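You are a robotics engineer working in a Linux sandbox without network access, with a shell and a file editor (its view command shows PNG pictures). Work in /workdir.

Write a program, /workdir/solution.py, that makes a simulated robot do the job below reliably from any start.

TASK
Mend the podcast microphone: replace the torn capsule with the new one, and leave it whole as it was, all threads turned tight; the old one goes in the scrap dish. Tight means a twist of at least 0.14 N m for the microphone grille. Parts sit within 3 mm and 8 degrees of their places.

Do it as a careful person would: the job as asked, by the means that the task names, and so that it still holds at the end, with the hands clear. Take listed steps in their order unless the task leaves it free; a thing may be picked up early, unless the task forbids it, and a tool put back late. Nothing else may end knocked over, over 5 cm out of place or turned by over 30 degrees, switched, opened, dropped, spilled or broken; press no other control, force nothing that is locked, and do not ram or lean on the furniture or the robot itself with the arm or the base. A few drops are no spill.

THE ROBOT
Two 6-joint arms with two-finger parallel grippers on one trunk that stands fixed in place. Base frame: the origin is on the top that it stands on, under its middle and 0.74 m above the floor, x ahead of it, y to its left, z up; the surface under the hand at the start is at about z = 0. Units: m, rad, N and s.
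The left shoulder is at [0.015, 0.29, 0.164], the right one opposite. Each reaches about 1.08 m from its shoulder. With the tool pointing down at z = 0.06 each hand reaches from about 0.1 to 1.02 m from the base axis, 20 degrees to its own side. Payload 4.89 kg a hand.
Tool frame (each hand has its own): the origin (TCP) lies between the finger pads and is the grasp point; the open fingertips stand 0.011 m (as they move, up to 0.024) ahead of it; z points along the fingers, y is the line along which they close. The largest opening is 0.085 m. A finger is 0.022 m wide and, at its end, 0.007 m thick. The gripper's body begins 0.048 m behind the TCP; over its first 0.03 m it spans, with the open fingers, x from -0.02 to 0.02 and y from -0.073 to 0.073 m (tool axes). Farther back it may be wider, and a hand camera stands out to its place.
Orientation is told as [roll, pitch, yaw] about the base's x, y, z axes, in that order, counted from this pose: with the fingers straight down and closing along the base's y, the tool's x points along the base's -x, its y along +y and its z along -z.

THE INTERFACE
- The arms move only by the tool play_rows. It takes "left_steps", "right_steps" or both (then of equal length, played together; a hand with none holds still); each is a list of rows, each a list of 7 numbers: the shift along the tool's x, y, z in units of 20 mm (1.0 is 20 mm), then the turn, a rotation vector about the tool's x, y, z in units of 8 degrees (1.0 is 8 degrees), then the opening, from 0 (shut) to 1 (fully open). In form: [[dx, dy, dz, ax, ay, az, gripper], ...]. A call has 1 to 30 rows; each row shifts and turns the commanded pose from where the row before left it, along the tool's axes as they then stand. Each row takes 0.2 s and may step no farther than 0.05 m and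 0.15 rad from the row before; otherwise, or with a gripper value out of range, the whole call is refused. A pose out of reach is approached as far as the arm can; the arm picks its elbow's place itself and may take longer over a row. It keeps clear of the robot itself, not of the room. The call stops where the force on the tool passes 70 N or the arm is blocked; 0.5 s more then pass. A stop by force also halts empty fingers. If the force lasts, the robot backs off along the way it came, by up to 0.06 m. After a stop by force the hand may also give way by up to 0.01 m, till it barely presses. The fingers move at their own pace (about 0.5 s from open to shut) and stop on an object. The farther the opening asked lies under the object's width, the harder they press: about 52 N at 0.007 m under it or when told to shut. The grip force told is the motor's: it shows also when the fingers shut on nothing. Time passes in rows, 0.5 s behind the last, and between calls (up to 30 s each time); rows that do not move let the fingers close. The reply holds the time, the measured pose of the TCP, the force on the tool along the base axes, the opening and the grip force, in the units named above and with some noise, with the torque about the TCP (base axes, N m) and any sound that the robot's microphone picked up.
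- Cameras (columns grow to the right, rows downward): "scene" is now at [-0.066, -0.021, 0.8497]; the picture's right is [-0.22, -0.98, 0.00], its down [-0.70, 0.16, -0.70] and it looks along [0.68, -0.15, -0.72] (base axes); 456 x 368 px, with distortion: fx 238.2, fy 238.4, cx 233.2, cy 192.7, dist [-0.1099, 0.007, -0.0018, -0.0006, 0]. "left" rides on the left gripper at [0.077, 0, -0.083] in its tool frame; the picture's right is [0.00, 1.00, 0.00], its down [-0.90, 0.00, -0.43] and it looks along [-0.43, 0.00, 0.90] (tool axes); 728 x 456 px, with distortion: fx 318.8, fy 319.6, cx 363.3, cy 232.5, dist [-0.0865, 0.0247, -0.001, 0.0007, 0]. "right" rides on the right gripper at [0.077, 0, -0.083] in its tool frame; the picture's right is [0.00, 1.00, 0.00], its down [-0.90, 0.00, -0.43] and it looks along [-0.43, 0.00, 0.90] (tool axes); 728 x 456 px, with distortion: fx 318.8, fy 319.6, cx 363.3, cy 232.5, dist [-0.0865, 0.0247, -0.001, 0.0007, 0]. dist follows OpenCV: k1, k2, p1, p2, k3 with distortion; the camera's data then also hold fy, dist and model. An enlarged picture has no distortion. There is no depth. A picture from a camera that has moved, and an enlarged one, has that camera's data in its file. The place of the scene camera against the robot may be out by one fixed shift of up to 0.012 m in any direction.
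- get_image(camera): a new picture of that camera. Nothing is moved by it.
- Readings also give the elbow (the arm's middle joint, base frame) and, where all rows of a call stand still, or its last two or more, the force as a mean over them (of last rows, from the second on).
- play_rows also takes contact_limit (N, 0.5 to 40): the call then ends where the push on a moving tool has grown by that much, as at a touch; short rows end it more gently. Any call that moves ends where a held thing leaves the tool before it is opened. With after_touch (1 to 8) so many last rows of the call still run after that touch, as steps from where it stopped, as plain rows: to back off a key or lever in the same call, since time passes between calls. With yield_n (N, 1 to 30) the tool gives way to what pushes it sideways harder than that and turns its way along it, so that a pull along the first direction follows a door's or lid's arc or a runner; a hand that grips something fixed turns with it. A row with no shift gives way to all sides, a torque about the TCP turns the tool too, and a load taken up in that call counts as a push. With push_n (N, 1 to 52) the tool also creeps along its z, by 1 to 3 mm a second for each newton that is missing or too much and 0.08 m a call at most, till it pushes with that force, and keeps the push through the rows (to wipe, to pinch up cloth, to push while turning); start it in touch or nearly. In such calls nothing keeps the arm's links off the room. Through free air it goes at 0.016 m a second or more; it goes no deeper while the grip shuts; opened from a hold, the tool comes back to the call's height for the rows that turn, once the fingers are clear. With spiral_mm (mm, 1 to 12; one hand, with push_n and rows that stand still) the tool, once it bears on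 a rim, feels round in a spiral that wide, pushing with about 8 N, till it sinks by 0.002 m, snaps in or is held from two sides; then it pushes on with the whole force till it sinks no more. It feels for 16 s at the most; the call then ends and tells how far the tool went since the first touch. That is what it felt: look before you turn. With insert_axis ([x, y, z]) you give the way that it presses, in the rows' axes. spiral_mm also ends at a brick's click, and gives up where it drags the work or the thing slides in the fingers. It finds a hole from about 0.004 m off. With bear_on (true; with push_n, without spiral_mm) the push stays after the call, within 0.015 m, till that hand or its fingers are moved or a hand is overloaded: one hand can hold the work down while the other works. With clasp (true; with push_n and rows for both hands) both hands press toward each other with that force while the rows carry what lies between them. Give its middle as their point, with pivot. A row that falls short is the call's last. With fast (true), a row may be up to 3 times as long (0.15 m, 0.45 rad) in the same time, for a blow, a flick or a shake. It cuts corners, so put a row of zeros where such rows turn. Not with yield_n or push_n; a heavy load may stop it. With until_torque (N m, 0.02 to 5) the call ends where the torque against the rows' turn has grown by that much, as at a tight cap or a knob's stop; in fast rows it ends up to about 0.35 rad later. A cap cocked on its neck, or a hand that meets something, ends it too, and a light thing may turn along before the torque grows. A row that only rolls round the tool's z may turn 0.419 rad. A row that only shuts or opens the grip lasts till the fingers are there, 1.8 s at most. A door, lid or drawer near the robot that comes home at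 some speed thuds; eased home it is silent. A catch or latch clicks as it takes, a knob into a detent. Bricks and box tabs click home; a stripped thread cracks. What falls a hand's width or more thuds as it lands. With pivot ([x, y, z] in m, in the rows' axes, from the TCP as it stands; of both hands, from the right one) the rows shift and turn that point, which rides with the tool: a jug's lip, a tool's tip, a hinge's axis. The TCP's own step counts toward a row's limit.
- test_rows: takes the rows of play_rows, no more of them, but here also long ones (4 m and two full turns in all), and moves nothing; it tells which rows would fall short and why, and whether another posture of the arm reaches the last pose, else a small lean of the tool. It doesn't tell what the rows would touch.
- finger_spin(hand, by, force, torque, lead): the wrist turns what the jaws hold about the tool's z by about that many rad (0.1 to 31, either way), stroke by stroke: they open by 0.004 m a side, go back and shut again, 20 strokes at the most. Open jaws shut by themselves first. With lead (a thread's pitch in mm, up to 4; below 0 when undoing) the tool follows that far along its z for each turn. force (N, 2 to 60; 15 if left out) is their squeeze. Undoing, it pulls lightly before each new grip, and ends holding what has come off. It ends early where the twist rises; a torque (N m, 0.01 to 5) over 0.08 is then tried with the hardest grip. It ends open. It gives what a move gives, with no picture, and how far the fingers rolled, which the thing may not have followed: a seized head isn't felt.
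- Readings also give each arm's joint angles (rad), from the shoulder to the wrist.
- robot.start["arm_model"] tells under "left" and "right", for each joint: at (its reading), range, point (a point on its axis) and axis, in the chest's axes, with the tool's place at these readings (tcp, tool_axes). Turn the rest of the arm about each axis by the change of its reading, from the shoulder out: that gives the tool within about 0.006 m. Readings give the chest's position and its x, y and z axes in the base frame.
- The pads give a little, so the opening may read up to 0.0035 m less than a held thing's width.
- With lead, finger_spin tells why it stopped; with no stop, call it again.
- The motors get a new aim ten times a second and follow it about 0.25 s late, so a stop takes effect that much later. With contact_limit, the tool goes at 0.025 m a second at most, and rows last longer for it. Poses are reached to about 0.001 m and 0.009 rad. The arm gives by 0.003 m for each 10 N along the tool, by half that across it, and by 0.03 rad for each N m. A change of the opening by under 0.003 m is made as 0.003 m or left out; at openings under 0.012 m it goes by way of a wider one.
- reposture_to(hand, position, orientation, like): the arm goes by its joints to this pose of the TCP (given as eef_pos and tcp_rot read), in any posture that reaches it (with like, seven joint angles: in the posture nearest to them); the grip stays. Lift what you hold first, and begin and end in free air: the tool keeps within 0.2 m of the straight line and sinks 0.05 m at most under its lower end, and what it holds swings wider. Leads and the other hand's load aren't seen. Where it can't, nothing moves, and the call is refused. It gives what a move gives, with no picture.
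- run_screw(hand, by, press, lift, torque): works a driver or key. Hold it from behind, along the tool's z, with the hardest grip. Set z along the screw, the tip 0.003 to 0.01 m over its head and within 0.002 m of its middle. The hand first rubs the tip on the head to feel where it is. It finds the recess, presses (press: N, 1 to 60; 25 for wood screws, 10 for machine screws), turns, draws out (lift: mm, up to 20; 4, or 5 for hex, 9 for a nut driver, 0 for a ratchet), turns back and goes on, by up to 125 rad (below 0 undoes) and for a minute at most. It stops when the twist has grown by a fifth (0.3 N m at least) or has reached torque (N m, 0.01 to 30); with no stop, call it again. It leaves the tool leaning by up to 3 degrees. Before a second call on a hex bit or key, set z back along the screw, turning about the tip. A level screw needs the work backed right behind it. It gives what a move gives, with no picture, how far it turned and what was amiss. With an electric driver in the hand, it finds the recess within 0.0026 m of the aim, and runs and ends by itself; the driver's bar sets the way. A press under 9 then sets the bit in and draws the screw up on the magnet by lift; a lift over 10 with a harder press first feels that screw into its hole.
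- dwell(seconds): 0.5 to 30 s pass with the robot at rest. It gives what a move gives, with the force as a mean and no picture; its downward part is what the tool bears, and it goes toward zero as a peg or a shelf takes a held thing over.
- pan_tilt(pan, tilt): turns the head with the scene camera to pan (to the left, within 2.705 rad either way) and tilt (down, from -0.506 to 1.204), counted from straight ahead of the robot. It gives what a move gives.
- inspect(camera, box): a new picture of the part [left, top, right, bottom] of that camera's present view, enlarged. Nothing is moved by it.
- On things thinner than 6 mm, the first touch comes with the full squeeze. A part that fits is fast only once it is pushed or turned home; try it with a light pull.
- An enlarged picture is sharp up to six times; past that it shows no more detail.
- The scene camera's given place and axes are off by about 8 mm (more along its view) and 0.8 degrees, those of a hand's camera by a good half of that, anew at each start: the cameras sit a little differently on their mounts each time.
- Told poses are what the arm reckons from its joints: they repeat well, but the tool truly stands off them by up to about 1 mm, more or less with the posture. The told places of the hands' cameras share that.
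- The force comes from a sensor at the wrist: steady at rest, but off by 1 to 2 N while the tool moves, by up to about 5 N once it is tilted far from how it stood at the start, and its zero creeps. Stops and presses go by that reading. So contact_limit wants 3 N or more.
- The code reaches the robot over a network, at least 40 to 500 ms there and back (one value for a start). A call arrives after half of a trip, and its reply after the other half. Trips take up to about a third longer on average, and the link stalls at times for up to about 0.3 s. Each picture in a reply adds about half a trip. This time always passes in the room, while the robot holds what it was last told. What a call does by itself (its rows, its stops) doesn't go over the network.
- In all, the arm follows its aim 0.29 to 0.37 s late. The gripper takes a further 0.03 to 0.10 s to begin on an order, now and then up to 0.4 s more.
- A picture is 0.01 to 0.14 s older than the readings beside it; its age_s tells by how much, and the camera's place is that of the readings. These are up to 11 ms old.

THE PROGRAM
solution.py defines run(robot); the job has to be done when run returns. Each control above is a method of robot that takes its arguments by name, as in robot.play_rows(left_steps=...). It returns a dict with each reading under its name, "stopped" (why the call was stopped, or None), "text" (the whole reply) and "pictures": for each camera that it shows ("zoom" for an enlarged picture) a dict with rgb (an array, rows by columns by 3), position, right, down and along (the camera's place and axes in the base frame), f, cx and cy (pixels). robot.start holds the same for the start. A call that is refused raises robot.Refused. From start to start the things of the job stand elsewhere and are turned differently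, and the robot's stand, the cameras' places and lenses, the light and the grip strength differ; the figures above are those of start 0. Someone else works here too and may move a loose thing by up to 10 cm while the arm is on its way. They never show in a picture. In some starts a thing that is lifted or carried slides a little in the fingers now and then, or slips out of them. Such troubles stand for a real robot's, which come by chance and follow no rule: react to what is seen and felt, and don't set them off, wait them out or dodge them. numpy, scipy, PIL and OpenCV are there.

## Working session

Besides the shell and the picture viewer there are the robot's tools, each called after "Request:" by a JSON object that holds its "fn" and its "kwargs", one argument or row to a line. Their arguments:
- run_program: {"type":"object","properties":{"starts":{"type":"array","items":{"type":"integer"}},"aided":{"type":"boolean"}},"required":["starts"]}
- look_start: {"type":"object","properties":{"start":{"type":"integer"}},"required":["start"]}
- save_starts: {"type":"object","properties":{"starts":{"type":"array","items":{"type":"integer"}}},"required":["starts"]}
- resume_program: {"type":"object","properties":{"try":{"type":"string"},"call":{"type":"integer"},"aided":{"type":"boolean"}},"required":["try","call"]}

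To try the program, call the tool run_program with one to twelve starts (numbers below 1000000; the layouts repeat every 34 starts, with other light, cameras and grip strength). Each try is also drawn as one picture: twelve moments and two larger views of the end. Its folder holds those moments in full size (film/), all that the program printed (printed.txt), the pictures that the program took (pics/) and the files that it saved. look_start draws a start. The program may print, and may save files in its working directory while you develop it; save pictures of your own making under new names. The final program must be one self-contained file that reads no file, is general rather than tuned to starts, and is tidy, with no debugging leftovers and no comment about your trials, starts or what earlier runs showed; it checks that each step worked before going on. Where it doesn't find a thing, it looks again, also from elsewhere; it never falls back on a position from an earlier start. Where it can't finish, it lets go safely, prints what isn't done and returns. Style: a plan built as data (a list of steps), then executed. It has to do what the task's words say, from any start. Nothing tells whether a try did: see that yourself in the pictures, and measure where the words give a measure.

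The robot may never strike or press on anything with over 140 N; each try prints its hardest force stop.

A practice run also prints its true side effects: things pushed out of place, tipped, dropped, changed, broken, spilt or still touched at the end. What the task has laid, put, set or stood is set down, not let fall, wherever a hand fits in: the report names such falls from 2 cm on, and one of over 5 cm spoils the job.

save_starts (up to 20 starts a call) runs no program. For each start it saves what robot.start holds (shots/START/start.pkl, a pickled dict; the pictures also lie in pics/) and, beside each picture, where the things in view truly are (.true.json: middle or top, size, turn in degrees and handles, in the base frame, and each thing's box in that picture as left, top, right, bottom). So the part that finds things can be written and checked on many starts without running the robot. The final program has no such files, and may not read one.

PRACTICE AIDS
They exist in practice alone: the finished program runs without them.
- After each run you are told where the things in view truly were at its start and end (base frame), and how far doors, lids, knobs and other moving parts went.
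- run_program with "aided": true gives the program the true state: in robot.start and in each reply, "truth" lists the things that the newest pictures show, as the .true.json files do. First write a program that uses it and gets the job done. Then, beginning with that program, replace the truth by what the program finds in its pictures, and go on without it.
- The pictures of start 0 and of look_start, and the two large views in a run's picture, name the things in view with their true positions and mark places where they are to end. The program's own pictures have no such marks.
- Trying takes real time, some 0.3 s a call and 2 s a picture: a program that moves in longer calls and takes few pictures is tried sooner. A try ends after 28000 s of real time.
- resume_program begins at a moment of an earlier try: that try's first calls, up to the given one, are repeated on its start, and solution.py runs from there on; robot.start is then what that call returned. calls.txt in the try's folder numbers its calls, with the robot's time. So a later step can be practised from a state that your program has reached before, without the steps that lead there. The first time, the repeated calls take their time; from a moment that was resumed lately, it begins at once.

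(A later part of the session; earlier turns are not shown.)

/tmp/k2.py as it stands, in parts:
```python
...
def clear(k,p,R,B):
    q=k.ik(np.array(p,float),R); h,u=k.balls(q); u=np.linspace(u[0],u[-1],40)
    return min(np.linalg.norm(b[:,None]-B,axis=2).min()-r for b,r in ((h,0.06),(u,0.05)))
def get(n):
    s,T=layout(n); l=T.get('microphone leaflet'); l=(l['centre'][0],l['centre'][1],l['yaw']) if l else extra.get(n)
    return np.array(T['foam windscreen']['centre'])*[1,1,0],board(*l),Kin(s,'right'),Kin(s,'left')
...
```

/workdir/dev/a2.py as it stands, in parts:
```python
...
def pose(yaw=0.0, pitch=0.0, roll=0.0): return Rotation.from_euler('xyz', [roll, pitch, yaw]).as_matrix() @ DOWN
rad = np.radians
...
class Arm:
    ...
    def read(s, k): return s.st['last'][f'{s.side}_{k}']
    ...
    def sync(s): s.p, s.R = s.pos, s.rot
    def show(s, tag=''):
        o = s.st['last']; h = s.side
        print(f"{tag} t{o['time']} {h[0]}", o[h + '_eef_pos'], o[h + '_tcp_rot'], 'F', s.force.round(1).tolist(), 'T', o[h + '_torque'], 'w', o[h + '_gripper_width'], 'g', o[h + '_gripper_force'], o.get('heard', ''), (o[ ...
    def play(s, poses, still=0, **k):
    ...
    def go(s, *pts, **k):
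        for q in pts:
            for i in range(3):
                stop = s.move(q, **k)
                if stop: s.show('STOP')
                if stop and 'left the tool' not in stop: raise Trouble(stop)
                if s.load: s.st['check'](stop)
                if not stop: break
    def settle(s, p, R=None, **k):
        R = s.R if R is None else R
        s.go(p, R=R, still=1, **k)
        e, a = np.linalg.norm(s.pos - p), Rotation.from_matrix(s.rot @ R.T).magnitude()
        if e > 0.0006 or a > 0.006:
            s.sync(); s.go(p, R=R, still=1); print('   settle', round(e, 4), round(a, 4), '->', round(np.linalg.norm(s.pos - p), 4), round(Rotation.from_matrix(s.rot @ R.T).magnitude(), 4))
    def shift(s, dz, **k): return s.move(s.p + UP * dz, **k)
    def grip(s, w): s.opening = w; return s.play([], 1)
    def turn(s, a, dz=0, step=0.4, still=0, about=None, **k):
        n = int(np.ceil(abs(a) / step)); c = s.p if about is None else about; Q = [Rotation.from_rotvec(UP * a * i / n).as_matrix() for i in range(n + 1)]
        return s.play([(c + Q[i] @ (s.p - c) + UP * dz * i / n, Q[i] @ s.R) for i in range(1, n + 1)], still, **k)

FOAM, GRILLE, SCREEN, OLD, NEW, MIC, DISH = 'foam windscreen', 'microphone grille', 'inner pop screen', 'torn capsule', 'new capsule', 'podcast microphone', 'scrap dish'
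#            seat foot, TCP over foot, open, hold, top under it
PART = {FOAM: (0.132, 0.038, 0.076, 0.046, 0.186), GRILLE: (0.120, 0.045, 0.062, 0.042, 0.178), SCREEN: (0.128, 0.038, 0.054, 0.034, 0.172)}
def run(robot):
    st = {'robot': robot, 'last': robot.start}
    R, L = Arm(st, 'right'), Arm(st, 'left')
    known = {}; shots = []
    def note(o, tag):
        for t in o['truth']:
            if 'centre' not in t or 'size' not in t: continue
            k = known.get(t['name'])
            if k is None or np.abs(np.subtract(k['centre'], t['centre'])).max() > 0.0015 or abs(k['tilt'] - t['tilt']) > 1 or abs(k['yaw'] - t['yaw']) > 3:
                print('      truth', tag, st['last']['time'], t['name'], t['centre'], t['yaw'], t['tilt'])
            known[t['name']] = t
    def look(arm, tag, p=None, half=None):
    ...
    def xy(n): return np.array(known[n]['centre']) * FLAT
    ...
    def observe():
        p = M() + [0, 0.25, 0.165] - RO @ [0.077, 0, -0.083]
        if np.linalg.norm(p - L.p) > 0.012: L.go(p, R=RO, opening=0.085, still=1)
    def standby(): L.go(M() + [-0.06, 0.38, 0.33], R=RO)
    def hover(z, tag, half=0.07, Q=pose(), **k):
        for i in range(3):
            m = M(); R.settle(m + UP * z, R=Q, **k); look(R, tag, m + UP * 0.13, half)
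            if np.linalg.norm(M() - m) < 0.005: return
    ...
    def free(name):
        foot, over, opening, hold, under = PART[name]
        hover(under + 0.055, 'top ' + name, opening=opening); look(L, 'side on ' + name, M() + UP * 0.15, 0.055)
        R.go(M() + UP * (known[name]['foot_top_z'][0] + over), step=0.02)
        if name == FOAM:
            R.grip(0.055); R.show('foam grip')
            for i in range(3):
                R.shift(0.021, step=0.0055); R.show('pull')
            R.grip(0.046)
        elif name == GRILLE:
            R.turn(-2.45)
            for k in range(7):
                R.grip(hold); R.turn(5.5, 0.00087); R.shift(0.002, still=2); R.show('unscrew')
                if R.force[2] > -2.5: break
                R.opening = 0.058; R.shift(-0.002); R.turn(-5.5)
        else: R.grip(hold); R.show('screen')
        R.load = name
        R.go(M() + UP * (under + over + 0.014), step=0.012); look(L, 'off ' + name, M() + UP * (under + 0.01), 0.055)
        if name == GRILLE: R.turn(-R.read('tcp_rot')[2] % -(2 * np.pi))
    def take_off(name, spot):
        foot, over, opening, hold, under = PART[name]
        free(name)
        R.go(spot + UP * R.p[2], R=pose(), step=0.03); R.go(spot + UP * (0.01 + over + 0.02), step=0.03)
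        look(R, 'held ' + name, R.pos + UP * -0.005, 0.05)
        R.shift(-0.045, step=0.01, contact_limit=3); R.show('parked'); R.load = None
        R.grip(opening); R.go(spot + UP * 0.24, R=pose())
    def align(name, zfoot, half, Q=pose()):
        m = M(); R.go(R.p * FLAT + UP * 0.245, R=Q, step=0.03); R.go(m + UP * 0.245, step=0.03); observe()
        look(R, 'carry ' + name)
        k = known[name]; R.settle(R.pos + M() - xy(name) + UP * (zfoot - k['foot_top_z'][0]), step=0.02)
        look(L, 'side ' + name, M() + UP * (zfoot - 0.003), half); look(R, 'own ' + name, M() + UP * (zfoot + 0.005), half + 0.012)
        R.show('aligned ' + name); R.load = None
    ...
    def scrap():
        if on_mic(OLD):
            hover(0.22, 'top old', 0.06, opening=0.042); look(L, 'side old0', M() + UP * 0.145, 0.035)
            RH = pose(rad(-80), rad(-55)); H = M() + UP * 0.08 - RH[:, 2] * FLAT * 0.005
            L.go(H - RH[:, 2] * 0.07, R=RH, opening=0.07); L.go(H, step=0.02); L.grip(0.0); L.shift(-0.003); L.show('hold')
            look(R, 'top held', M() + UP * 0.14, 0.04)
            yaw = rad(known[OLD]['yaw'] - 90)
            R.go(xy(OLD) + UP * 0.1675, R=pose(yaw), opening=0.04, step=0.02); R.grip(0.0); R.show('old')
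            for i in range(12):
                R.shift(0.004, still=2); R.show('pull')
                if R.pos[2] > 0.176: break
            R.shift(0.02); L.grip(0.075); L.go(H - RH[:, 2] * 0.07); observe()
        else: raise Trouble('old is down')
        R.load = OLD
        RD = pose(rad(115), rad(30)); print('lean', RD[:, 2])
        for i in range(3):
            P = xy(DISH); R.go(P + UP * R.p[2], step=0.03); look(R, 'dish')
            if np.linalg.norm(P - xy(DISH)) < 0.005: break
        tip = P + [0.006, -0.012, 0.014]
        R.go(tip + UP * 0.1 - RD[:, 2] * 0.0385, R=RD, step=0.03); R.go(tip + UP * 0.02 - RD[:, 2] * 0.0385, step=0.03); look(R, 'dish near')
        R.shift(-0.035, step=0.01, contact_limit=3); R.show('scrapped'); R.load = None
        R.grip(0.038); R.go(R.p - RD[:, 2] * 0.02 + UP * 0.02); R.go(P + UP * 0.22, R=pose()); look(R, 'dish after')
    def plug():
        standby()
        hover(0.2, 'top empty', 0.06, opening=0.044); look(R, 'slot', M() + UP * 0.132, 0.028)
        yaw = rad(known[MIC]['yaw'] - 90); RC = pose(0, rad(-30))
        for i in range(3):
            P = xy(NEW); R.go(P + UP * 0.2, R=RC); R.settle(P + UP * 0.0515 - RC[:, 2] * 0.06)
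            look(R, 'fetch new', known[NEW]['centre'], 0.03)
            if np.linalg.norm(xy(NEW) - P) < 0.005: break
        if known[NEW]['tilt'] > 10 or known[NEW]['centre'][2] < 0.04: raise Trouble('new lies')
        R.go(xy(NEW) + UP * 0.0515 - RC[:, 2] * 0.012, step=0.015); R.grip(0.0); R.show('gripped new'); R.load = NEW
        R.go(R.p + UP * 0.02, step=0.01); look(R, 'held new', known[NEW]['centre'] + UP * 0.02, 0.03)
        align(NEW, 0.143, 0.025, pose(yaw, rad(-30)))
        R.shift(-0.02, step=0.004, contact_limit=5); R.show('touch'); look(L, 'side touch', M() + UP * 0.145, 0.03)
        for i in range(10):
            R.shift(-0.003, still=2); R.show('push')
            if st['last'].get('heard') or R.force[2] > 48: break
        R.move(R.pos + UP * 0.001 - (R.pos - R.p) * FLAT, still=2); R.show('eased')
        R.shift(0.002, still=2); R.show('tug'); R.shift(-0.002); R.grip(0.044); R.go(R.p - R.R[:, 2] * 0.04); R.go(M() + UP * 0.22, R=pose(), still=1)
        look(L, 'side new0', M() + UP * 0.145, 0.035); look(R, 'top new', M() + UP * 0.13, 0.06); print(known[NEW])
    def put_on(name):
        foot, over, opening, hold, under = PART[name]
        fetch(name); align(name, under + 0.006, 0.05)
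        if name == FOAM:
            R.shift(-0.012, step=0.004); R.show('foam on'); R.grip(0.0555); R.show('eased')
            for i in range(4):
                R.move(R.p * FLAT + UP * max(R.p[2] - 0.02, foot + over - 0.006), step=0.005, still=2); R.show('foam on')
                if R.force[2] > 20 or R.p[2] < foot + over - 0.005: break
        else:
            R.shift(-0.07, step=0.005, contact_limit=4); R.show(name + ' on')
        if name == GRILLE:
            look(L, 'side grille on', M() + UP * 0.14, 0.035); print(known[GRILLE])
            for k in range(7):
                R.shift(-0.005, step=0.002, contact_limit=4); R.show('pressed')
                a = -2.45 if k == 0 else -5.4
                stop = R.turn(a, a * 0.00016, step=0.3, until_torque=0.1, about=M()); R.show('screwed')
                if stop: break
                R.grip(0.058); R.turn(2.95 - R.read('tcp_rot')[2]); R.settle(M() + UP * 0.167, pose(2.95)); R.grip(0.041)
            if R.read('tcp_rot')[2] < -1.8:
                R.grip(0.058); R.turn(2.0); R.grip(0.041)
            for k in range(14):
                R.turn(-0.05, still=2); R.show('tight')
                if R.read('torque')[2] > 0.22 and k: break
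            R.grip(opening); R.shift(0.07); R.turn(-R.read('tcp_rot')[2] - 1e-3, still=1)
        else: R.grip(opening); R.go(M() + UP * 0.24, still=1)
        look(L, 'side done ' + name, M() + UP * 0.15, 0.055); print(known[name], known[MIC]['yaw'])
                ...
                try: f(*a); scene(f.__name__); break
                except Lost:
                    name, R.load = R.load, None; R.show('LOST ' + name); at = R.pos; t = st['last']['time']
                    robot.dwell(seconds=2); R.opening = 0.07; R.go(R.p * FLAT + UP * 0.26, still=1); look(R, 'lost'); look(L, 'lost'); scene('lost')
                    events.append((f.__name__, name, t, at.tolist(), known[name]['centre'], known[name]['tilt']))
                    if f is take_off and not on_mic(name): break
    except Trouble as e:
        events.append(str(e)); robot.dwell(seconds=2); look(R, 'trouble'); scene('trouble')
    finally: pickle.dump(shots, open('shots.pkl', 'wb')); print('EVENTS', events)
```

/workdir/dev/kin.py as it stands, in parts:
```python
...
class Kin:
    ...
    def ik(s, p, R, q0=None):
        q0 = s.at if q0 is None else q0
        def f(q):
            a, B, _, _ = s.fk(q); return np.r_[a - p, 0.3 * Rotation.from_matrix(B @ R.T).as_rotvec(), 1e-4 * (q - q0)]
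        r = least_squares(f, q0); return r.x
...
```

```bash
cd /workdir; python3 - <<'EOF'
s=open('dev/a2.py').read()
def rep(a,b):
    global s
    assert s.count(a)==1,(a,s.count(a)); s=s.replace(a,b)
rep("def standby(): L.go(M() + [-0.06, 0.38, 0.33], R=RO)","""def standby(): L.go(M() + [0.05, 0.24, 0.48], R=RO)
    RH = pose(rad(-80), rad(-55))
    def hold():
        H = M() + UP * 0.08 - RH[:, 2] * FLAT * 0.005
        L.go(H - RH[:, 2] * 0.07, R=RH, opening=0.07); L.go(H, step=0.02); L.grip(0.0); L.shift(-0.002); L.show('hold')
    def let_go(): L.opening = 0.075; L.sync(); L.play([], 1); L.go(L.p - RH[:, 2] * 0.07); observe()""")
rep("""        hover(under + 0.055, 'top ' + name, opening=opening); look(L, 'side on ' + name, M() + UP * 0.15, 0.055)
""","""        hover(under + 0.055, 'top ' + name, opening=opening, Q=pose(rad(90) if name == FOAM else 0)); look(L, 'side on ' + name, M() + UP * 0.15, 0.055)
        if name == FOAM: hold()
""")
rep("""            R.grip(0.055); R.show('foam grip')
            for i in range(3):
                R.shift(0.021, step=0.0055); R.show('pull')
            R.grip(0.046)
""","""            R.grip(0.053); R.show('foam grip')
            for i in range(8):
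                R.shift(0.021 if i < 2 else 0.01, step=0.0055); R.show('pull')
                if R.read('gripper_force') < 4: break
            R.grip(0.044); R.shift(0.01); R.show('off'); let_go()
""")
rep("R.go(M() + UP * (under + over + 0.014), step=0.012)","R.go(M() + UP * max(R.p[2], under + over + 0.014), step=0.012)")
rep("        if name == GRILLE: R.turn(-R.read('tcp_rot')[2] % -(2 * np.pi))","""        if known[name]['foot_top_z'][0] < under + 0.006:
            print('LOW', known[name]['foot_top_z']); R.go(R.p + UP * (under + 0.012 - known[name]['foot_top_z'][0]), step=0.012)
        if name == GRILLE: R.turn(-R.read('tcp_rot')[2] % -(2 * np.pi))""")
rep("R.go(spot + UP * R.p[2], R=pose(), step=0.03); R.go(spot + UP * (0.01 + over + 0.02), step=0.03)","R.go(spot + UP * R.p[2], step=0.03); R.go(spot + UP * (0.01 + over + 0.025), step=0.03)")
rep("R.grip(opening); R.go(spot + UP * 0.24, R=pose())","R.grip(opening); R.go(spot + UP * 0.12); R.go(spot + UP * 0.24, R=pose())")
rep("""            RH = pose(rad(-80), rad(-55)); H = M() + UP * 0.08 - RH[:, 2] * FLAT * 0.005
            L.go(H - RH[:, 2] * 0.07, R=RH, opening=0.07); L.go(H, step=0.02); L.grip(0.0); L.shift(-0.003); L.show('hold')
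""","            hold()\n")
rep("R.shift(0.02); L.grip(0.075); L.go(H - RH[:, 2] * 0.07); observe()","R.shift(0.02); let_go()")
rep("P = xy(NEW); R.go(P + UP * 0.2, R=RC); R.settle(P + UP * 0.0515 - RC[:, 2] * 0.06)","P = xy(NEW)\n            if i == 0: R.go(M() + [-0.02, 0.11, 0.2], R=RC); R.go(M() + [-0.02, 0.125, 0.14])\n            R.settle(P + UP * 0.0515 - RC[:, 2] * 0.06)")
rep("        align(NEW, 0.143, 0.025, pose(yaw, rad(-30)))","        R.go(M() + [-0.01, 0.115, 0.13], M() + [-0.01, 0.10, 0.2], step=0.03)\n        align(NEW, 0.143, 0.025, pose(yaw, rad(-30)), 0.2)")
rep("def align(name, zfoot, half, Q=pose()):\n        m = M(); R.go(R.p * FLAT + UP * 0.245, R=Q, step=0.03); R.go(m + UP * 0.245, step=0.03); observe()","def align(name, zfoot, half, Q=pose(), z=0.245):\n        m = M(); R.go(R.p * FLAT + UP * z, step=0.03); R.go(m + UP * z, R=Q, step=0.03); observe()")
rep("R.grip(0.0555)","R.grip(0.0548)")
rep("0.076, 0.046, 0.186","0.076, 0.044, 0.186")
open('dev/a2.py','w').write(s)
EOF
cp dev/a2.py solution.py
cat > /tmp/k3.py <<'EOF'
import sys; sys.path.insert(0,'/tmp')
from k2 import *
RC=pose(0,rad(-30))
for n in (6,23,17,29,7,3):
    M,B,kr,kl=get(n); P=M+[0.03,0.2,0.0515]
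    print(n,np.array([clear(kr,p,RC,B) for p in (M+[-0.02,0.11,0.2],M+[-0.02,0.125,0.14],P-RC[:,2]*0.06,P-RC[:,2]*0.012,P-RC[:,2]*0.012+[0,0,0.02],M+[-0.01,0.115,0.13],M+[-0.01,0.1,0.2],M+[0,0,0.2])]))
RO=pose(rad(-90),rad(-55))
for n in (24,20,7,6):
    M,B,kr,kl=get(n); p=M+[0.05,0.24,0.48]; print(n,kl.ik(p,RO),round(clear(kl,p,RO,B),3), round(clear(kl,M+[0,0.25,0.165]-RO@[0.077,0,-0.083],RO,B),3))
EOF
python3 /tmp/k3.py
```

```text
6 [0.044 0.036 0.027 0.012 0.016 0.031 0.041 0.03 ]
23 [0.04  0.033 0.021 0.006 0.01  0.028 0.037 0.029]
17 [0.059 0.051 0.039 0.024 0.027 0.046 0.056 0.049]
29 [0.065 0.056 0.039 0.021 0.026 0.051 0.062 0.058]
7 [0.097 0.084 0.053 0.031 0.037 0.079 0.094 0.098]
3 [0.086 0.076 0.056 0.037 0.042 0.071 0.083 0.08 ]
24 [-0.166  0.07   0.     1.364  1.201  0.63  -1.856] 0.016 0.018
20 [-0.167  0.069  0.     1.364  1.201  0.63  -1.856] 0.034 0.034
7 [-0.324  0.219  0.     1.143  0.935  0.681 -2.1  ] 0.111 0.115
6 [-0.065  0.198  0.     1.251  1.358  0.614 -1.683] 0.145 0.14
```

Request:
{"fn": "run_program", "kwargs": {
  "starts": [23,24,7,6,0,4,5,8,9,10,11,12],
  "aided": true
}}

```text
start 23: the program crashed; ended at 30 s after 20 calls; force stops 0; side effects: none; picture: runs/014_start23/film.png
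truly, at the start (base frame, m): foam windscreen middle [0.59, -0.065, 0.164], turned 90.0 degrees; new capsule middle [0.62, 0.135, 0.045], turned 90.0 degrees; microphone grille middle [0.59, -0.065, 0.153], turned 90.0 degrees; scrap dish top [0.61, -0.265, 0.014], turned 90.0 degrees; microphone leaflet middle [0.182, -0.11, 0.133], turned 83.0 degrees; podcast microphone tray middle [0.52, -0.065, 0.016], turned 90.0 degrees; podcast microphone middle [0.59, -0.065, 0.074], turned 90.0 degrees; scrap dish middle [0.61, -0.265, 0.021], turned 90.0 degrees
truly, at the end (base frame, m): foam windscreen middle [0.59, -0.065, 0.164], turned 90.0 degrees; new capsule middle [0.62, 0.135, 0.045], turned 90.0 degrees; microphone grille middle [0.59, -0.065, 0.153], turned 90.0 degrees; scrap dish top [0.61, -0.265, 0.014], turned 90.0 degrees; podcast microphone middle [0.59, -0.065, 0.074], turned 90.0 degrees; podcast microphone tray middle [0.52, -0.065, 0.016], turned 90.0 degrees; scrap dish middle [0.61, -0.265, 0.021], turned 90.0 degrees; microphone leaflet middle [0.182, -0.11, 0.133], turned 83.0 degrees
      truth start 0.0 foam windscreen [0.59, -0.065, 0.164] 90.0 0
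      truth start 0.0 new capsule [0.62, 0.135, 0.045] 90.0 0
      truth start 0.0 microphone grille [0.59, -0.065, 0.153] 90.0 0
      truth start 0.0 microphone leaflet [0.182, -0.11, 0.133] 83.0 0
      truth start 0.0 podcast microphone tray [0.52, -0.065, 0.016] 90.0 0
      truth start 0.0 podcast microphone [0.59, -0.065, 0.074] 90.0 0
      truth start 0.0 scrap dish [0.61, -0.265, 0.021] 90.0 0
   settle 0.0006 0.0035 -> 0.0008 0.0041
   settle 0.0008 0.0041 -> 0.0006 0.0086
   settle 0.0012 0.0084 -> 0.0006 0.0037
EVENTS []
Traceback (most recent call last):
  File "solution.py", line 238, in run
    try: f(*a); scene(f.__name__); break
         ~^^^^
  File "solution.py", line 146, in take_off
    free(name)
    ~~~~^^^^^^
  File "solution.py", line 124, in free
    if name == FOAM: hold()
                     ~~~~^^
TypeError: 'float' object is not callable

start 24: the program crashed; ended at 22 s after 18 calls; force stops 0; side effects: none; picture: runs/014_start24/film.png
truly, at the start (base frame, m): foam windscreen middle [0.54, -0.065, 0.164], turned 90.0 degrees; new capsule middle [0.57, 0.135, 0.045], turned 90.0 degrees; microphone grille middle [0.54, -0.065, 0.153], turned 90.0 degrees; scrap dish top [0.56, -0.265, 0.014], turned 90.0 degrees; scrap dish middle [0.56, -0.265, 0.021], turned 90.0 degrees; podcast microphone middle [0.54, -0.065, 0.074], turned 90.0 degrees; podcast microphone tray middle [0.47, -0.065, 0.016], turned 90.0 degrees; microphone leaflet middle [0.182, 0.019, 0.133], turned 91.0 degrees
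truly, at the end (base frame, m): foam windscreen middle [0.54, -0.065, 0.164], turned 90.0 degrees; new capsule middle [0.57, 0.135, 0.045], turned 90.0 degrees; microphone grille middle [0.54, -0.065, 0.153], turned 90.0 degrees; scrap dish top [0.56, -0.265, 0.014], turned 90.0 degrees; podcast microphone middle [0.54, -0.065, 0.074], turned 90.0 degrees; podcast microphone tray middle [0.47, -0.065, 0.016], turned 90.0 degrees; scrap dish middle [0.56, -0.265, 0.021], turned 90.0 degrees; microphone leaflet middle [0.184, 0.019, 0.133], turned 91.0 degrees
      truth start 0.0 foam windscreen [0.54, -0.065, 0.164] 90.0 0
      truth start 0.0 new capsule [0.57, 0.135, 0.045] 90.0 0
      truth start 0.0 microphone grille [0.54, -0.065, 0.153] 90.0 0
      truth start 0.0 scrap dish [0.56, -0.265, 0.021] 90.0 0
      truth start 0.0 podcast microphone [0.54, -0.065, 0.074] 90.0 0
      truth start 0.0 podcast microphone tray [0.47, -0.065, 0.016] 90.0 0
      truth start 0.0 microphone leaflet [0.182, 0.019, 0.133] 91.0 0
      truth survey 5.7 microphone leaflet [0.184, 0.019, 0.133] 91.0 0
   settle 0.0014 0.003 -> 0.0007 0.0037
EVENTS []
Traceback (most recent call last):
  File "solution.py", line 238, in run
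    try: f(*a); scene(f.__name__); break
         ~^^^^
  File "solution.py", line 146, in take_off
    free(name)
    ~~~~^^^^^^
  File "solution.py", line 124, in free
    if name == FOAM: hold()
                     ~~~~^^
TypeError: 'float' object is not callable

start 7: the program crashed; ended at 30 s after 20 calls; force stops 0; side effects: none; picture: runs/014_start7/film.png
truly, at the start (base frame, m): foam windscreen middle [0.59, 0.035, 0.164], turned 90.0 degrees; new capsule middle [0.62, 0.235, 0.045], turned 90.0 degrees; microphone grille middle [0.59, 0.035, 0.153], turned 90.0 degrees; scrap dish top [0.61, -0.165, 0.014], turned 90.0 degrees; scrap dish middle [0.61, -0.165, 0.021], turned 90.0 degrees; podcast microphone middle [0.59, 0.035, 0.074], turned 90.0 degrees; podcast microphone tray middle [0.52, 0.035, 0.016], turned 90.0 degrees
truly, at the end (base frame, m): foam windscreen middle [0.59, 0.035, 0.164], turned 90.0 degrees; new capsule middle [0.62, 0.235, 0.045], turned 90.0 degrees; microphone grille middle [0.59, 0.035, 0.153], turned 90.0 degrees; scrap dish top [0.61, -0.165, 0.014], turned 90.0 degrees; podcast microphone middle [0.59, 0.035, 0.074], turned 90.0 degrees; podcast microphone tray middle [0.52, 0.035, 0.016], turned 90.0 degrees; scrap dish middle [0.61, -0.165, 0.021], turned 90.0 degrees; microphone leaflet middle [0.204, -0.089, 0.133], turned 98.0 degrees
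      truth start 0.0 foam windscreen [0.59, 0.035, 0.164] 90.0 0
      truth start 0.0 new capsule [0.62, 0.235, 0.045] 90.0 0
      truth start 0.0 microphone grille [0.59, 0.035, 0.153] 90.0 0
      truth start 0.0 scrap dish [0.61, -0.165, 0.021] 90.0 0
      truth start 0.0 podcast microphone [0.59, 0.035, 0.074] 90.0 0
      truth start 0.0 podcast microphone tray [0.52, 0.035, 0.016] 90.0 0
   settle 0.0009 0.002 -> 0.001 0.0
   settle 0.0007 0.0 -> 0.0012 0.0
      truth cal 10.9 microphone leaflet [0.204, -0.089, 0.133] 98.0 0
   settle 0.0009 0.0048 -> 0.0007 0.0075
EVENTS []
Traceback (most recent call last):
  File "solution.py", line 238, in run
    try: f(*a); scene(f.__name__); break
         ~^^^^
  File "solution.py", line 146, in take_off
    free(name)
    ~~~~^^^^^^
  File "solution.py", line 124, in free
    if name == FOAM: hold()
                     ~~~~^^
TypeError: 'float' object is not callable

start 6: the program crashed; ended at 27 s after 19 calls; force stops 0; side effects: none; picture: runs/014_start6/film.png
truly, at the start (base frame, m): foam windscreen middle [0.59, -0.115, 0.164], turned 90.0 degrees; new capsule middle [0.62, 0.085, 0.045], turned 90.0 degrees; microphone grille middle [0.59, -0.115, 0.153], turned 90.0 degrees; scrap dish top [0.61, -0.315, 0.014], turned 90.0 degrees; microphone leaflet middle [0.194, -0.111, 0.133], turned 81.0 degrees; podcast microphone middle [0.59, -0.115, 0.074], turned 90.0 degrees
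truly, at the end (base frame, m): foam windscreen middle [0.59, -0.115, 0.164], turned 90.0 degrees; new capsule middle [0.62, 0.085, 0.045], turned 90.0 degrees; microphone grille middle [0.59, -0.115, 0.153], turned 90.0 degrees; scrap dish top [0.61, -0.315, 0.014], turned 90.0 degrees; podcast microphone middle [0.59, -0.115, 0.074], turned 90.0 degrees; podcast microphone tray middle [0.52, -0.115, 0.016], turned 90.0 degrees; scrap dish middle [0.61, -0.315, 0.021], turned 90.0 degrees; microphone leaflet middle [0.194, -0.111, 0.133], turned 81.0 degrees
      truth start 0.0 foam windscreen [0.59, -0.115, 0.164] 90.0 0
      truth start 0.0 new capsule [0.62, 0.085, 0.045] 90.0 0
      truth start 0.0 microphone grille [0.59, -0.115, 0.153] 90.0 0
      truth start 0.0 microphone leaflet [0.194, -0.111, 0.133] 81.0 0
      truth start 0.0 podcast microphone [0.59, -0.115, 0.074] 90.0 0
   settle 0.0007 0.002 -> 0.0005 0.0
      truth survey 7.7 podcast microphone tray [0.52, -0.115, 0.016] 90.0 0
      truth survey 7.7 scrap dish [0.61, -0.315, 0.021] 90.0 0
   settle 0.0012 0.0025 -> 0.0001 0.0024
EVENTS []
Traceback (most recent call last):
  File "solution.py", line 238, in run
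    try: f(*a); scene(f.__name__); break
         ~^^^^
  File "solution.py", line 146, in take_off
    free(name)
    ~~~~^^^^^^
  File "solution.py", line 124, in free
    if name == FOAM: hold()
                     ~~~~^^
TypeError: 'float' object is not callable

start 0: the program crashed; ended at 30 s after 20 calls; force stops 0; side effects: none; picture: runs/014_start0/film.png
truly, at the start (base frame, m): foam windscreen middle [0.59, -0.065, 0.164], turned 90.0 degrees; new capsule middle [0.62, 0.135, 0.045], turned 90.0 degrees; microphone grille middle [0.59, -0.065, 0.153], turned 90.0 degrees; scrap dish top [0.61, -0.265, 0.014], turned 90.0 degrees; scrap dish middle [0.61, -0.265, 0.021], turned 90.0 degrees; podcast microphone middle [0.59, -0.065, 0.074], turned 90.0 degrees; podcast microphone tray middle [0.52, -0.065, 0.016], turned 90.0 degrees
truly, at the end (base frame, m): foam windscreen middle [0.59, -0.065, 0.164], turned 90.0 degrees; new capsule middle [0.62, 0.135, 0.045], turned 90.0 degrees; microphone grille middle [0.59, -0.065, 0.153], turned 90.0 degrees; scrap dish top [0.61, -0.265, 0.014], turned 90.0 degrees; podcast microphone middle [0.59, -0.065, 0.074], turned 90.0 degrees; podcast microphone tray middle [0.52, -0.065, 0.016], turned 90.0 degrees; scrap dish middle [0.61, -0.265, 0.021], turned 90.0 degrees; microphone leaflet middle [0.205, -0.119, 0.133], turned 85.0 degrees
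      truth start 0.0 foam windscreen [0.59, -0.065, 0.164] 90.0 0
      truth start 0.0 new capsule [0.62, 0.135, 0.045] 90.0 0
      truth start 0.0 microphone grille [0.59, -0.065, 0.153] 90.0 0
      truth start 0.0 scrap dish [0.61, -0.265, 0.021] 90.0 0
      truth start 0.0 podcast microphone [0.59, -0.065, 0.074] 90.0 0
      truth start 0.0 podcast microphone tray [0.52, -0.065, 0.016] 90.0 0
   settle 0.0008 0.0028 -> 0.0005 0.002
   settle 0.0006 0.002 -> 0.0009 0.009
      truth cal 10.8 microphone leaflet [0.205, -0.119, 0.133] 85.0 0
   settle 0.0007 0.0071 -> 0.0007 0.0023
EVENTS []
Traceback (most recent call last):
  File "solution.py", line 238, in run
    try: f(*a); scene(f.__name__); break
         ~^^^^
  File "solution.py", line 146, in take_off
    free(name)
    ~~~~^^^^^^
  File "solution.py", line 124, in free
    if name == FOAM: hold()
                     ~~~~^^
TypeError: 'float' object is not callable

start 4: the program crashed; ended at 24 s after 19 calls; force stops 0; side effects: none; picture: runs/014_start4/film.png
truly, at the start (base frame, m): foam windscreen middle [0.59, -0.015, 0.164], turned 90.0 degrees; new capsule middle [0.62, 0.185, 0.045], turned 90.0 degrees; microphone grille middle [0.59, -0.015, 0.153], turned 90.0 degrees; scrap dish top [0.61, -0.215, 0.014], turned 90.0 degrees; scrap dish middle [0.61, -0.215, 0.021], turned 90.0 degrees; podcast microphone middle [0.59, -0.015, 0.074], turned 90.0 degrees
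truly, at the end (base frame, m): foam windscreen middle [0.59, -0.015, 0.164], turned 90.0 degrees; new capsule middle [0.62, 0.185, 0.045], turned 90.0 degrees; microphone grille middle [0.59, -0.015, 0.153], turned 90.0 degrees; scrap dish top [0.61, -0.215, 0.014], turned 90.0 degrees; podcast microphone middle [0.59, -0.015, 0.074], turned 90.0 degrees; podcast microphone tray middle [0.52, -0.015, 0.016], turned 90.0 degrees; scrap dish middle [0.61, -0.215, 0.021], turned 90.0 degrees; microphone leaflet middle [0.209, 0.037, 0.133], turned 90.0 degrees
      truth start 0.0 foam windscreen [0.59, -0.015, 0.164] 90.0 0
      truth start 0.0 new capsule [0.62, 0.185, 0.045] 90.0 0
      truth start 0.0 microphone grille [0.59, -0.015, 0.153] 90.0 0
      truth start 0.0 scrap dish [0.61, -0.215, 0.021] 90.0 0
      truth start 0.0 podcast microphone [0.59, -0.015, 0.074] 90.0 0
   settle 0.001 0.002 -> 0.0004 0.0
      truth survey 7.0 podcast microphone tray [0.52, -0.015, 0.016] 90.0 0
   settle 0.0008 0.0 -> 0.0004 0.0
      truth cal 9.8 microphone leaflet [0.209, 0.037, 0.133] 90.0 0
EVENTS []
Traceback (most recent call last):
  File "solution.py", line 238, in run
    try: f(*a); scene(f.__name__); break
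         ~^^^^
  File "solution.py", line 146, in take_off
    free(name)
    ~~~~^^^^^^
  File "solution.py", line 124, in free
    if name == FOAM: hold()
                     ~~~~^^
TypeError: 'float' object is not callable

start 5: the program crashed; ended at 33 s after 19 calls; force stops 0; side effects: none; picture: runs/014_start5/film.png
truly, at the start (base frame, m): foam windscreen middle [0.59, -0.015, 0.164], turned 90.0 degrees; new capsule middle [0.62, 0.185, 0.045], turned 90.0 degrees; microphone grille middle [0.59, -0.015, 0.153], turned 90.0 degrees; scrap dish top [0.61, -0.215, 0.014], turned 90.0 degrees; scrap dish middle [0.61, -0.215, 0.021], turned 90.0 degrees; podcast microphone middle [0.59, -0.015, 0.074], turned 90.0 degrees; podcast microphone tray middle [0.52, -0.015, 0.016], turned 90.0 degrees
truly, at the end (base frame, m): foam windscreen middle [0.59, -0.015, 0.164], turned 90.0 degrees; new capsule middle [0.62, 0.185, 0.045], turned 90.0 degrees; microphone grille middle [0.59, -0.015, 0.153], turned 90.0 degrees; scrap dish top [0.61, -0.215, 0.014], turned 90.0 degrees; podcast microphone middle [0.59, -0.015, 0.074], turned 90.0 degrees; podcast microphone tray middle [0.52, -0.015, 0.016], turned 90.0 degrees; scrap dish middle [0.61, -0.215, 0.021], turned 90.0 degrees; microphone leaflet middle [0.18, -0.014, 0.133], turned 90.0 degrees
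      truth start 0.0 foam windscreen [0.59, -0.015, 0.164] 90.0 0
      truth start 0.0 new capsule [0.62, 0.185, 0.045] 90.0 0
      truth start 0.0 microphone grille [0.59, -0.015, 0.153] 90.0 0
      truth start 0.0 scrap dish [0.61, -0.215, 0.021] 90.0 0
      truth start 0.0 podcast microphone [0.59, -0.015, 0.074] 90.0 0
      truth start 0.0 podcast microphone tray [0.52, -0.015, 0.016] 90.0 0
   settle 0.0007 0.0028 -> 0.0003 0.0028
      truth cal 11.4 microphone leaflet [0.18, -0.014, 0.133] 90.0 0
   settle 0.0008 0.004 -> 0.0008 0.0044
EVENTS []
Traceback (most recent call last):
  File "solution.py", line 238, in run
    try: f(*a); scene(f.__name__); break
         ~^^^^
  File "solution.py", line 146, in take_off
    free(name)
    ~~~~^^^^^^
  File "solution.py", line 124, in free
    if name == FOAM: hold()
                     ~~~~^^
TypeError: 'float' object is not callable

start 8: the program crashed; ended at 27 s after 20 calls; force stops 0; side effects: none; picture: runs/014_start8/film.png
truly, at the start (base frame, m): foam windscreen middle [0.59, -0.015, 0.164], turned 90.0 degrees; new capsule middle [0.62, 0.185, 0.045], turned 90.0 degrees; microphone grille middle [0.59, -0.015, 0.153], turned 90.0 degrees; scrap dish top [0.61, -0.215, 0.014], turned 90.0 degrees; podcast microphone middle [0.59, -0.015, 0.074], turned 90.0 degrees; scrap dish middle [0.61, -0.215, 0.021], turned 90.0 degrees; podcast microphone tray middle [0.52, -0.015, 0.016], turned 90.0 degrees; reel deck zero button middle [0.592, -0.675, 0.154], slid to -0.0 (shut 0.0, open 0.002); reel deck stop button middle [0.634, -0.675, 0.154], slid to -0.0 (shut 0.0, open 0.002); reel deck play button middle [0.676, -0.675, 0.154], slid to -0.0 (shut 0.0, open 0.002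)
truly, at the end (base frame, m): foam windscreen middle [0.59, -0.015, 0.164], turned 90.0 degrees; new capsule middle [0.62, 0.185, 0.045], turned 90.0 degrees; microphone grille middle [0.59, -0.015, 0.153], turned 90.0 degrees; scrap dish top [0.61, -0.215, 0.014], turned 90.0 degrees; podcast microphone middle [0.59, -0.015, 0.074], turned 90.0 degrees; podcast microphone tray middle [0.52, -0.015, 0.016], turned 90.0 degrees; scrap dish middle [0.61, -0.215, 0.021], turned 90.0 degrees; microphone leaflet middle [0.218, -0.081, 0.133], turned 90.0 degrees
truly, parts that move: reel deck zero button slides from 0 (shut) to 2 (open) mm: -0 at the start, -0 to -0 on the way, -0 at the end; reel deck stop button slides from 0 (shut) to 2 (open) mm: -0 at the start, -0 to -0 on the way, -0 at the end; reel deck play button slides from 0 (shut) to 2 (open) mm: -0 at the start, -0 to -0 on the way, -0 at the end
      truth start 0.0 foam windscreen [0.59, -0.015, 0.164] 90.0 0
      truth start 0.0 new capsule [0.62, 0.185, 0.045] 90.0 0
      truth start 0.0 microphone grille [0.59, -0.015, 0.153] 90.0 0
      truth start 0.0 podcast microphone [0.59, -0.015, 0.074] 90.0 0
      truth start 0.0 scrap dish [0.61, -0.215, 0.021] 90.0 0
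      truth start 0.0 podcast microphone tray [0.52, -0.015, 0.016] 90.0 0
   settle 0.0009 0.0 -> 0.0004 0.0
      truth survey 7.2 microphone leaflet [0.218, -0.081, 0.133] 90.0 0
   settle 0.0009 0.0 -> 0.0007 0.0
   settle 0.0012 0.0038 -> 0.0004 0.0079
EVENTS []
Traceback (most recent call last):
  File "solution.py", line 238, in run
    try: f(*a); scene(f.__name__); break
         ~^^^^
  File "solution.py", line 146, in take_off
    free(name)
    ~~~~^^^^^^
  File "solution.py", line 124, in free
    if name == FOAM: hold()
                     ~~~~^^
TypeError: 'float' object is not callable

start 9: the program crashed; ended at 32 s after 19 calls; force stops 0; side effects: none; picture: runs/014_start9/film.png
truly, at the start (base frame, m): foam windscreen middle [0.59, -0.015, 0.164], turned 90.0 degrees; new capsule middle [0.62, 0.185, 0.045], turned 90.0 degrees; microphone grille middle [0.59, -0.015, 0.153], turned 90.0 degrees; scrap dish top [0.61, -0.215, 0.014], turned 90.0 degrees; scrap dish middle [0.61, -0.215, 0.021], turned 90.0 degrees; podcast microphone middle [0.59, -0.015, 0.074], turned 90.0 degrees; podcast microphone tray middle [0.52, -0.015, 0.016], turned 90.0 degrees
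truly, at the end (base frame, m): foam windscreen middle [0.59, -0.015, 0.164], turned 90.0 degrees; new capsule middle [0.62, 0.185, 0.045], turned 90.0 degrees; microphone grille middle [0.59, -0.015, 0.153], turned 90.0 degrees; scrap dish top [0.61, -0.215, 0.014], turned 90.0 degrees; podcast microphone middle [0.59, -0.015, 0.074], turned 90.0 degrees; podcast microphone tray middle [0.52, -0.015, 0.016], turned 90.0 degrees; scrap dish middle [0.61, -0.215, 0.021], turned 90.0 degrees; microphone leaflet middle [0.173, -0.079, 0.133], turned 93.0 degrees
      truth start 0.0 foam windscreen [0.59, -0.015, 0.164] 90.0 0
      truth start 0.0 new capsule [0.62, 0.185, 0.045] 90.0 0
      truth start 0.0 microphone grille [0.59, -0.015, 0.153] 90.0 0
      truth start 0.0 scrap dish [0.61, -0.215, 0.021] 90.0 0
      truth start 0.0 podcast microphone [0.59, -0.015, 0.074] 90.0 0
      truth start 0.0 podcast microphone tray [0.52, -0.015, 0.016] 90.0 0
   settle 0.0009 0.0 -> 0.0009 0.0
   settle 0.001 0.0 -> 0.0009 0.0
      truth cal 12.1 microphone leaflet [0.173, -0.079, 0.133] 93.0 0
EVENTS []
Traceback (most recent call last):
  File "solution.py", line 238, in run
    try: f(*a); scene(f.__name__); break
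         ~^^^^
  File "solution.py", line 146, in take_off
    free(name)
    ~~~~^^^^^^
  File "solution.py", line 124, in free
    if name == FOAM: hold()
                     ~~~~^^
TypeError: 'float' object is not callable

start 10: the program crashed; ended at 34 s after 19 calls; force stops 0; side effects: none; picture: runs/014_start10/film.png
truly, at the start (base frame, m): foam windscreen middle [0.59, -0.015, 0.164], turned 90.0 degrees; new capsule middle [0.62, 0.185, 0.045], turned 90.0 degrees; microphone grille middle [0.59, -0.015, 0.153], turned 90.0 degrees; scrap dish top [0.61, -0.215, 0.014], turned 90.0 degrees; podcast microphone middle [0.59, -0.015, 0.074], turned 90.0 degrees; podcast microphone tray middle [0.52, -0.015, 0.016], turned 90.0 degrees; scrap dish middle [0.61, -0.215, 0.021], turned 90.0 degrees
truly, at the end (base frame, m): foam windscreen middle [0.59, -0.015, 0.164], turned 90.0 degrees; new capsule middle [0.62, 0.185, 0.045], turned 90.0 degrees; microphone grille middle [0.59, -0.015, 0.153], turned 90.0 degrees; scrap dish top [0.61, -0.215, 0.014], turned 90.0 degrees; podcast microphone middle [0.59, -0.015, 0.074], turned 90.0 degrees; podcast microphone tray middle [0.52, -0.015, 0.016], turned 90.0 degrees; scrap dish middle [0.61, -0.215, 0.021], turned 90.0 degrees; microphone leaflet middle [0.203, -0.052, 0.133], turned 95.0 degrees
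      truth start 0.0 foam windscreen [0.59, -0.015, 0.164] 90.0 0
      truth start 0.0 new capsule [0.62, 0.185, 0.045] 90.0 0
      truth start 0.0 microphone grille [0.59, -0.015, 0.153] 90.0 0
      truth start 0.0 podcast microphone [0.59, -0.015, 0.074] 90.0 0
      truth start 0.0 podcast microphone tray [0.52, -0.015, 0.016] 90.0 0
      truth start 0.0 scrap dish [0.61, -0.215, 0.021] 90.0 0
   settle 0.0008 0.0 -> 0.0005 0.0
      truth cal 11.9 microphone leaflet [0.203, -0.052, 0.133] 95.0 0
   settle 0.0011 0.0028 -> 0.0004 0.0028
EVENTS []
Traceback (most recent call last):
  File "solution.py", line 238, in run
    try: f(*a); scene(f.__name__); break
         ~^^^^
  File "solution.py", line 146, in take_off
    free(name)
    ~~~~^^^^^^
  File "solution.py", line 124, in free
    if name == FOAM: hold()
                     ~~~~^^
TypeError: 'float' object is not callable

start 11: the program crashed; ended at 28 s after 18 calls; force stops 0; side effects: none; picture: runs/014_start11/film.png
truly, at the start (base frame, m): foam windscreen middle [0.59, 0.035, 0.164], turned 90.0 degrees; new capsule middle [0.62, 0.235, 0.045], turned 90.0 degrees; microphone grille middle [0.59, 0.035, 0.153], turned 90.0 degrees; scrap dish top [0.61, -0.165, 0.014], turned 90.0 degrees; scrap dish middle [0.61, -0.165, 0.021], turned 90.0 degrees; podcast microphone middle [0.59, 0.035, 0.074], turned 90.0 degrees; podcast microphone tray middle [0.52, 0.035, 0.016], turned 90.0 degrees
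truly, at the end (base frame, m): foam windscreen middle [0.59, 0.035, 0.164], turned 90.0 degrees; new capsule middle [0.62, 0.235, 0.045], turned 90.0 degrees; microphone grille middle [0.59, 0.035, 0.153], turned 90.0 degrees; scrap dish top [0.61, -0.165, 0.014], turned 90.0 degrees; podcast microphone middle [0.59, 0.035, 0.074], turned 90.0 degrees; podcast microphone tray middle [0.52, 0.035, 0.016], turned 90.0 degrees; scrap dish middle [0.61, -0.165, 0.021], turned 90.0 degrees; microphone leaflet middle [0.189, -0.034, 0.133], turned 84.0 degrees
      truth start 0.0 foam windscreen [0.59, 0.035, 0.164] 90.0 0
      truth start 0.0 new capsule [0.62, 0.235, 0.045] 90.0 0
      truth start 0.0 microphone grille [0.59, 0.035, 0.153] 90.0 0
      truth start 0.0 scrap dish [0.61, -0.165, 0.021] 90.0 0
      truth start 0.0 podcast microphone [0.59, 0.035, 0.074] 90.0 0
      truth start 0.0 podcast microphone tray [0.52, 0.035, 0.016] 90.0 0
   settle 0.0008 0.0 -> 0.0008 0.0
      truth cal 10.0 microphone leaflet [0.189, -0.034, 0.133] 84.0 0
EVENTS []
Traceback (most recent call last):
  File "solution.py", line 238, in run
    try: f(*a); scene(f.__name__); break
         ~^^^^
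  File "solution.py", line 146, in take_off
    free(name)
    ~~~~^^^^^^
  File "solution.py", line 124, in free
    if name == FOAM: hold()
                     ~~~~^^
TypeError: 'float' object is not callable

start 12: the program crashed; ended at 25 s after 18 calls; force stops 0; side effects: none; picture: runs/014_start12/film.png
truly, at the start (base frame, m): foam windscreen middle [0.59, 0.035, 0.164], turned 90.0 degrees; new capsule middle [0.62, 0.235, 0.045], turned 90.0 degrees; microphone grille middle [0.59, 0.035, 0.153], turned 90.0 degrees; scrap dish top [0.61, -0.165, 0.014], turned 90.0 degrees; scrap dish middle [0.61, -0.165, 0.021], turned 90.0 degrees; podcast microphone middle [0.59, 0.035, 0.074], turned 90.0 degrees; podcast microphone tray middle [0.52, 0.035, 0.016], turned 90.0 degrees
truly, at the end (base frame, m): foam windscreen middle [0.59, 0.035, 0.164], turned 90.0 degrees; new capsule middle [0.62, 0.235, 0.045], turned 90.0 degrees; microphone grille middle [0.59, 0.035, 0.153], turned 90.0 degrees; scrap dish top [0.61, -0.165, 0.014], turned 90.0 degrees; podcast microphone middle [0.59, 0.035, 0.074], turned 90.0 degrees; podcast microphone tray middle [0.52, 0.035, 0.016], turned 90.0 degrees; scrap dish middle [0.61, -0.165, 0.021], turned 90.0 degrees; microphone leaflet middle [0.217, 0.021, 0.133], turned 95.0 degrees
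      truth start 0.0 foam windscreen [0.59, 0.035, 0.164] 90.0 0
      truth start 0.0 new capsule [0.62, 0.235, 0.045] 90.0 0
      truth start 0.0 microphone grille [0.59, 0.035, 0.153] 90.0 0
      truth start 0.0 scrap dish [0.61, -0.165, 0.021] 90.0 0
      truth start 0.0 podcast microphone [0.59, 0.035, 0.074] 90.0 0
      truth start 0.0 podcast microphone tray [0.52, 0.035, 0.016] 90.0 0
   settle 0.0008 0.0 -> 0.0006 0.0
      truth survey 7.1 microphone leaflet [0.217, 0.021, 0.133] 95.0 0
EVENTS []
Traceback (most recent call last):
  File "solution.py", line 238, in run
    try: f(*a); scene(f.__name__); break
         ~^^^^
  File "solution.py", line 146, in take_off
    free(name)
    ~~~~^^^^^^
  File "solution.py", line 124, in free
    if name == FOAM: hold()
                     ~~~~^^
TypeError: 'float' object is not callable
```

```bash
cd /workdir; sed -i 's/def hold():/def steady():/; s/: hold()$/: steady()/; s/^            hold()$/            steady()/' dev/a2.py; grep -n "steady\|hold()" dev/a2.py | cut -c1-100; sed -i "s/    def note(o, tag):/    def note(o, tag):\n        o = {'truth': [t for t in o['truth'] if 'reel' not in t['name']]}/" dev/a2.py
python3 - <<'EOF'
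s=open('/workdir/dev/a2.py').read()
s=s.replace("def run(robot):\n","LOG = open('log.txt', 'w', buffering=1); say = print\ndef print(*a): say(*a, file=LOG)\ndef run(robot):\n").replace("print('EVENTS', events)","say('EVENTS', events); print('EVENTS', events)")
open('/workdir/dev/a2.py','w').write(s)
EOF
cp dev/a2.py solution.py
```

```text
105:    def steady():
124:        if name == FOAM: steady()
166:            steady()
```

Request:
{"fn": "run_program", "kwargs": {
  "starts": [23],
  "aided": true
}}

```text
start 23: the program ran to its end; ended at 395 s after 258 calls; force stops 0; side effects: none; picture: runs/015_start23/film.png
truly, at the start (base frame, m): foam windscreen middle [0.59, -0.065, 0.164], turned 90.0 degrees; new capsule middle [0.62, 0.135, 0.045], turned 90.0 degrees; microphone grille middle [0.59, -0.065, 0.153], turned 90.0 degrees; scrap dish top [0.61, -0.265, 0.014], turned 90.0 degrees; microphone leaflet middle [0.182, -0.11, 0.133], turned 83.0 degrees; podcast microphone tray middle [0.52, -0.065, 0.016], turned 90.0 degrees; podcast microphone middle [0.59, -0.065, 0.074], turned 90.0 degrees; scrap dish middle [0.61, -0.265, 0.021], turned 90.0 degrees
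truly, at the end (base frame, m): foam windscreen middle [0.591, -0.066, 0.199], turned 99.0 degrees; new capsule middle [0.589, -0.066, 0.151], turned 91.0 degrees; microphone grille middle [0.589, -0.066, 0.153], turned 88.0 degrees; torn capsule middle [0.61, -0.263, 0.02], turned -155.0 degrees; scrap dish top [0.61, -0.265, 0.014], turned 90.0 degrees; podcast microphone middle [0.589, -0.066, 0.074], turned 91.0 degrees; podcast microphone tray middle [0.52, -0.065, 0.016], turned 90.0 degrees; scrap dish middle [0.61, -0.265, 0.021], turned 90.0 degrees; microphone leaflet middle [0.193, -0.117, 0.133], turned 86.0 degrees
EVENTS []
```

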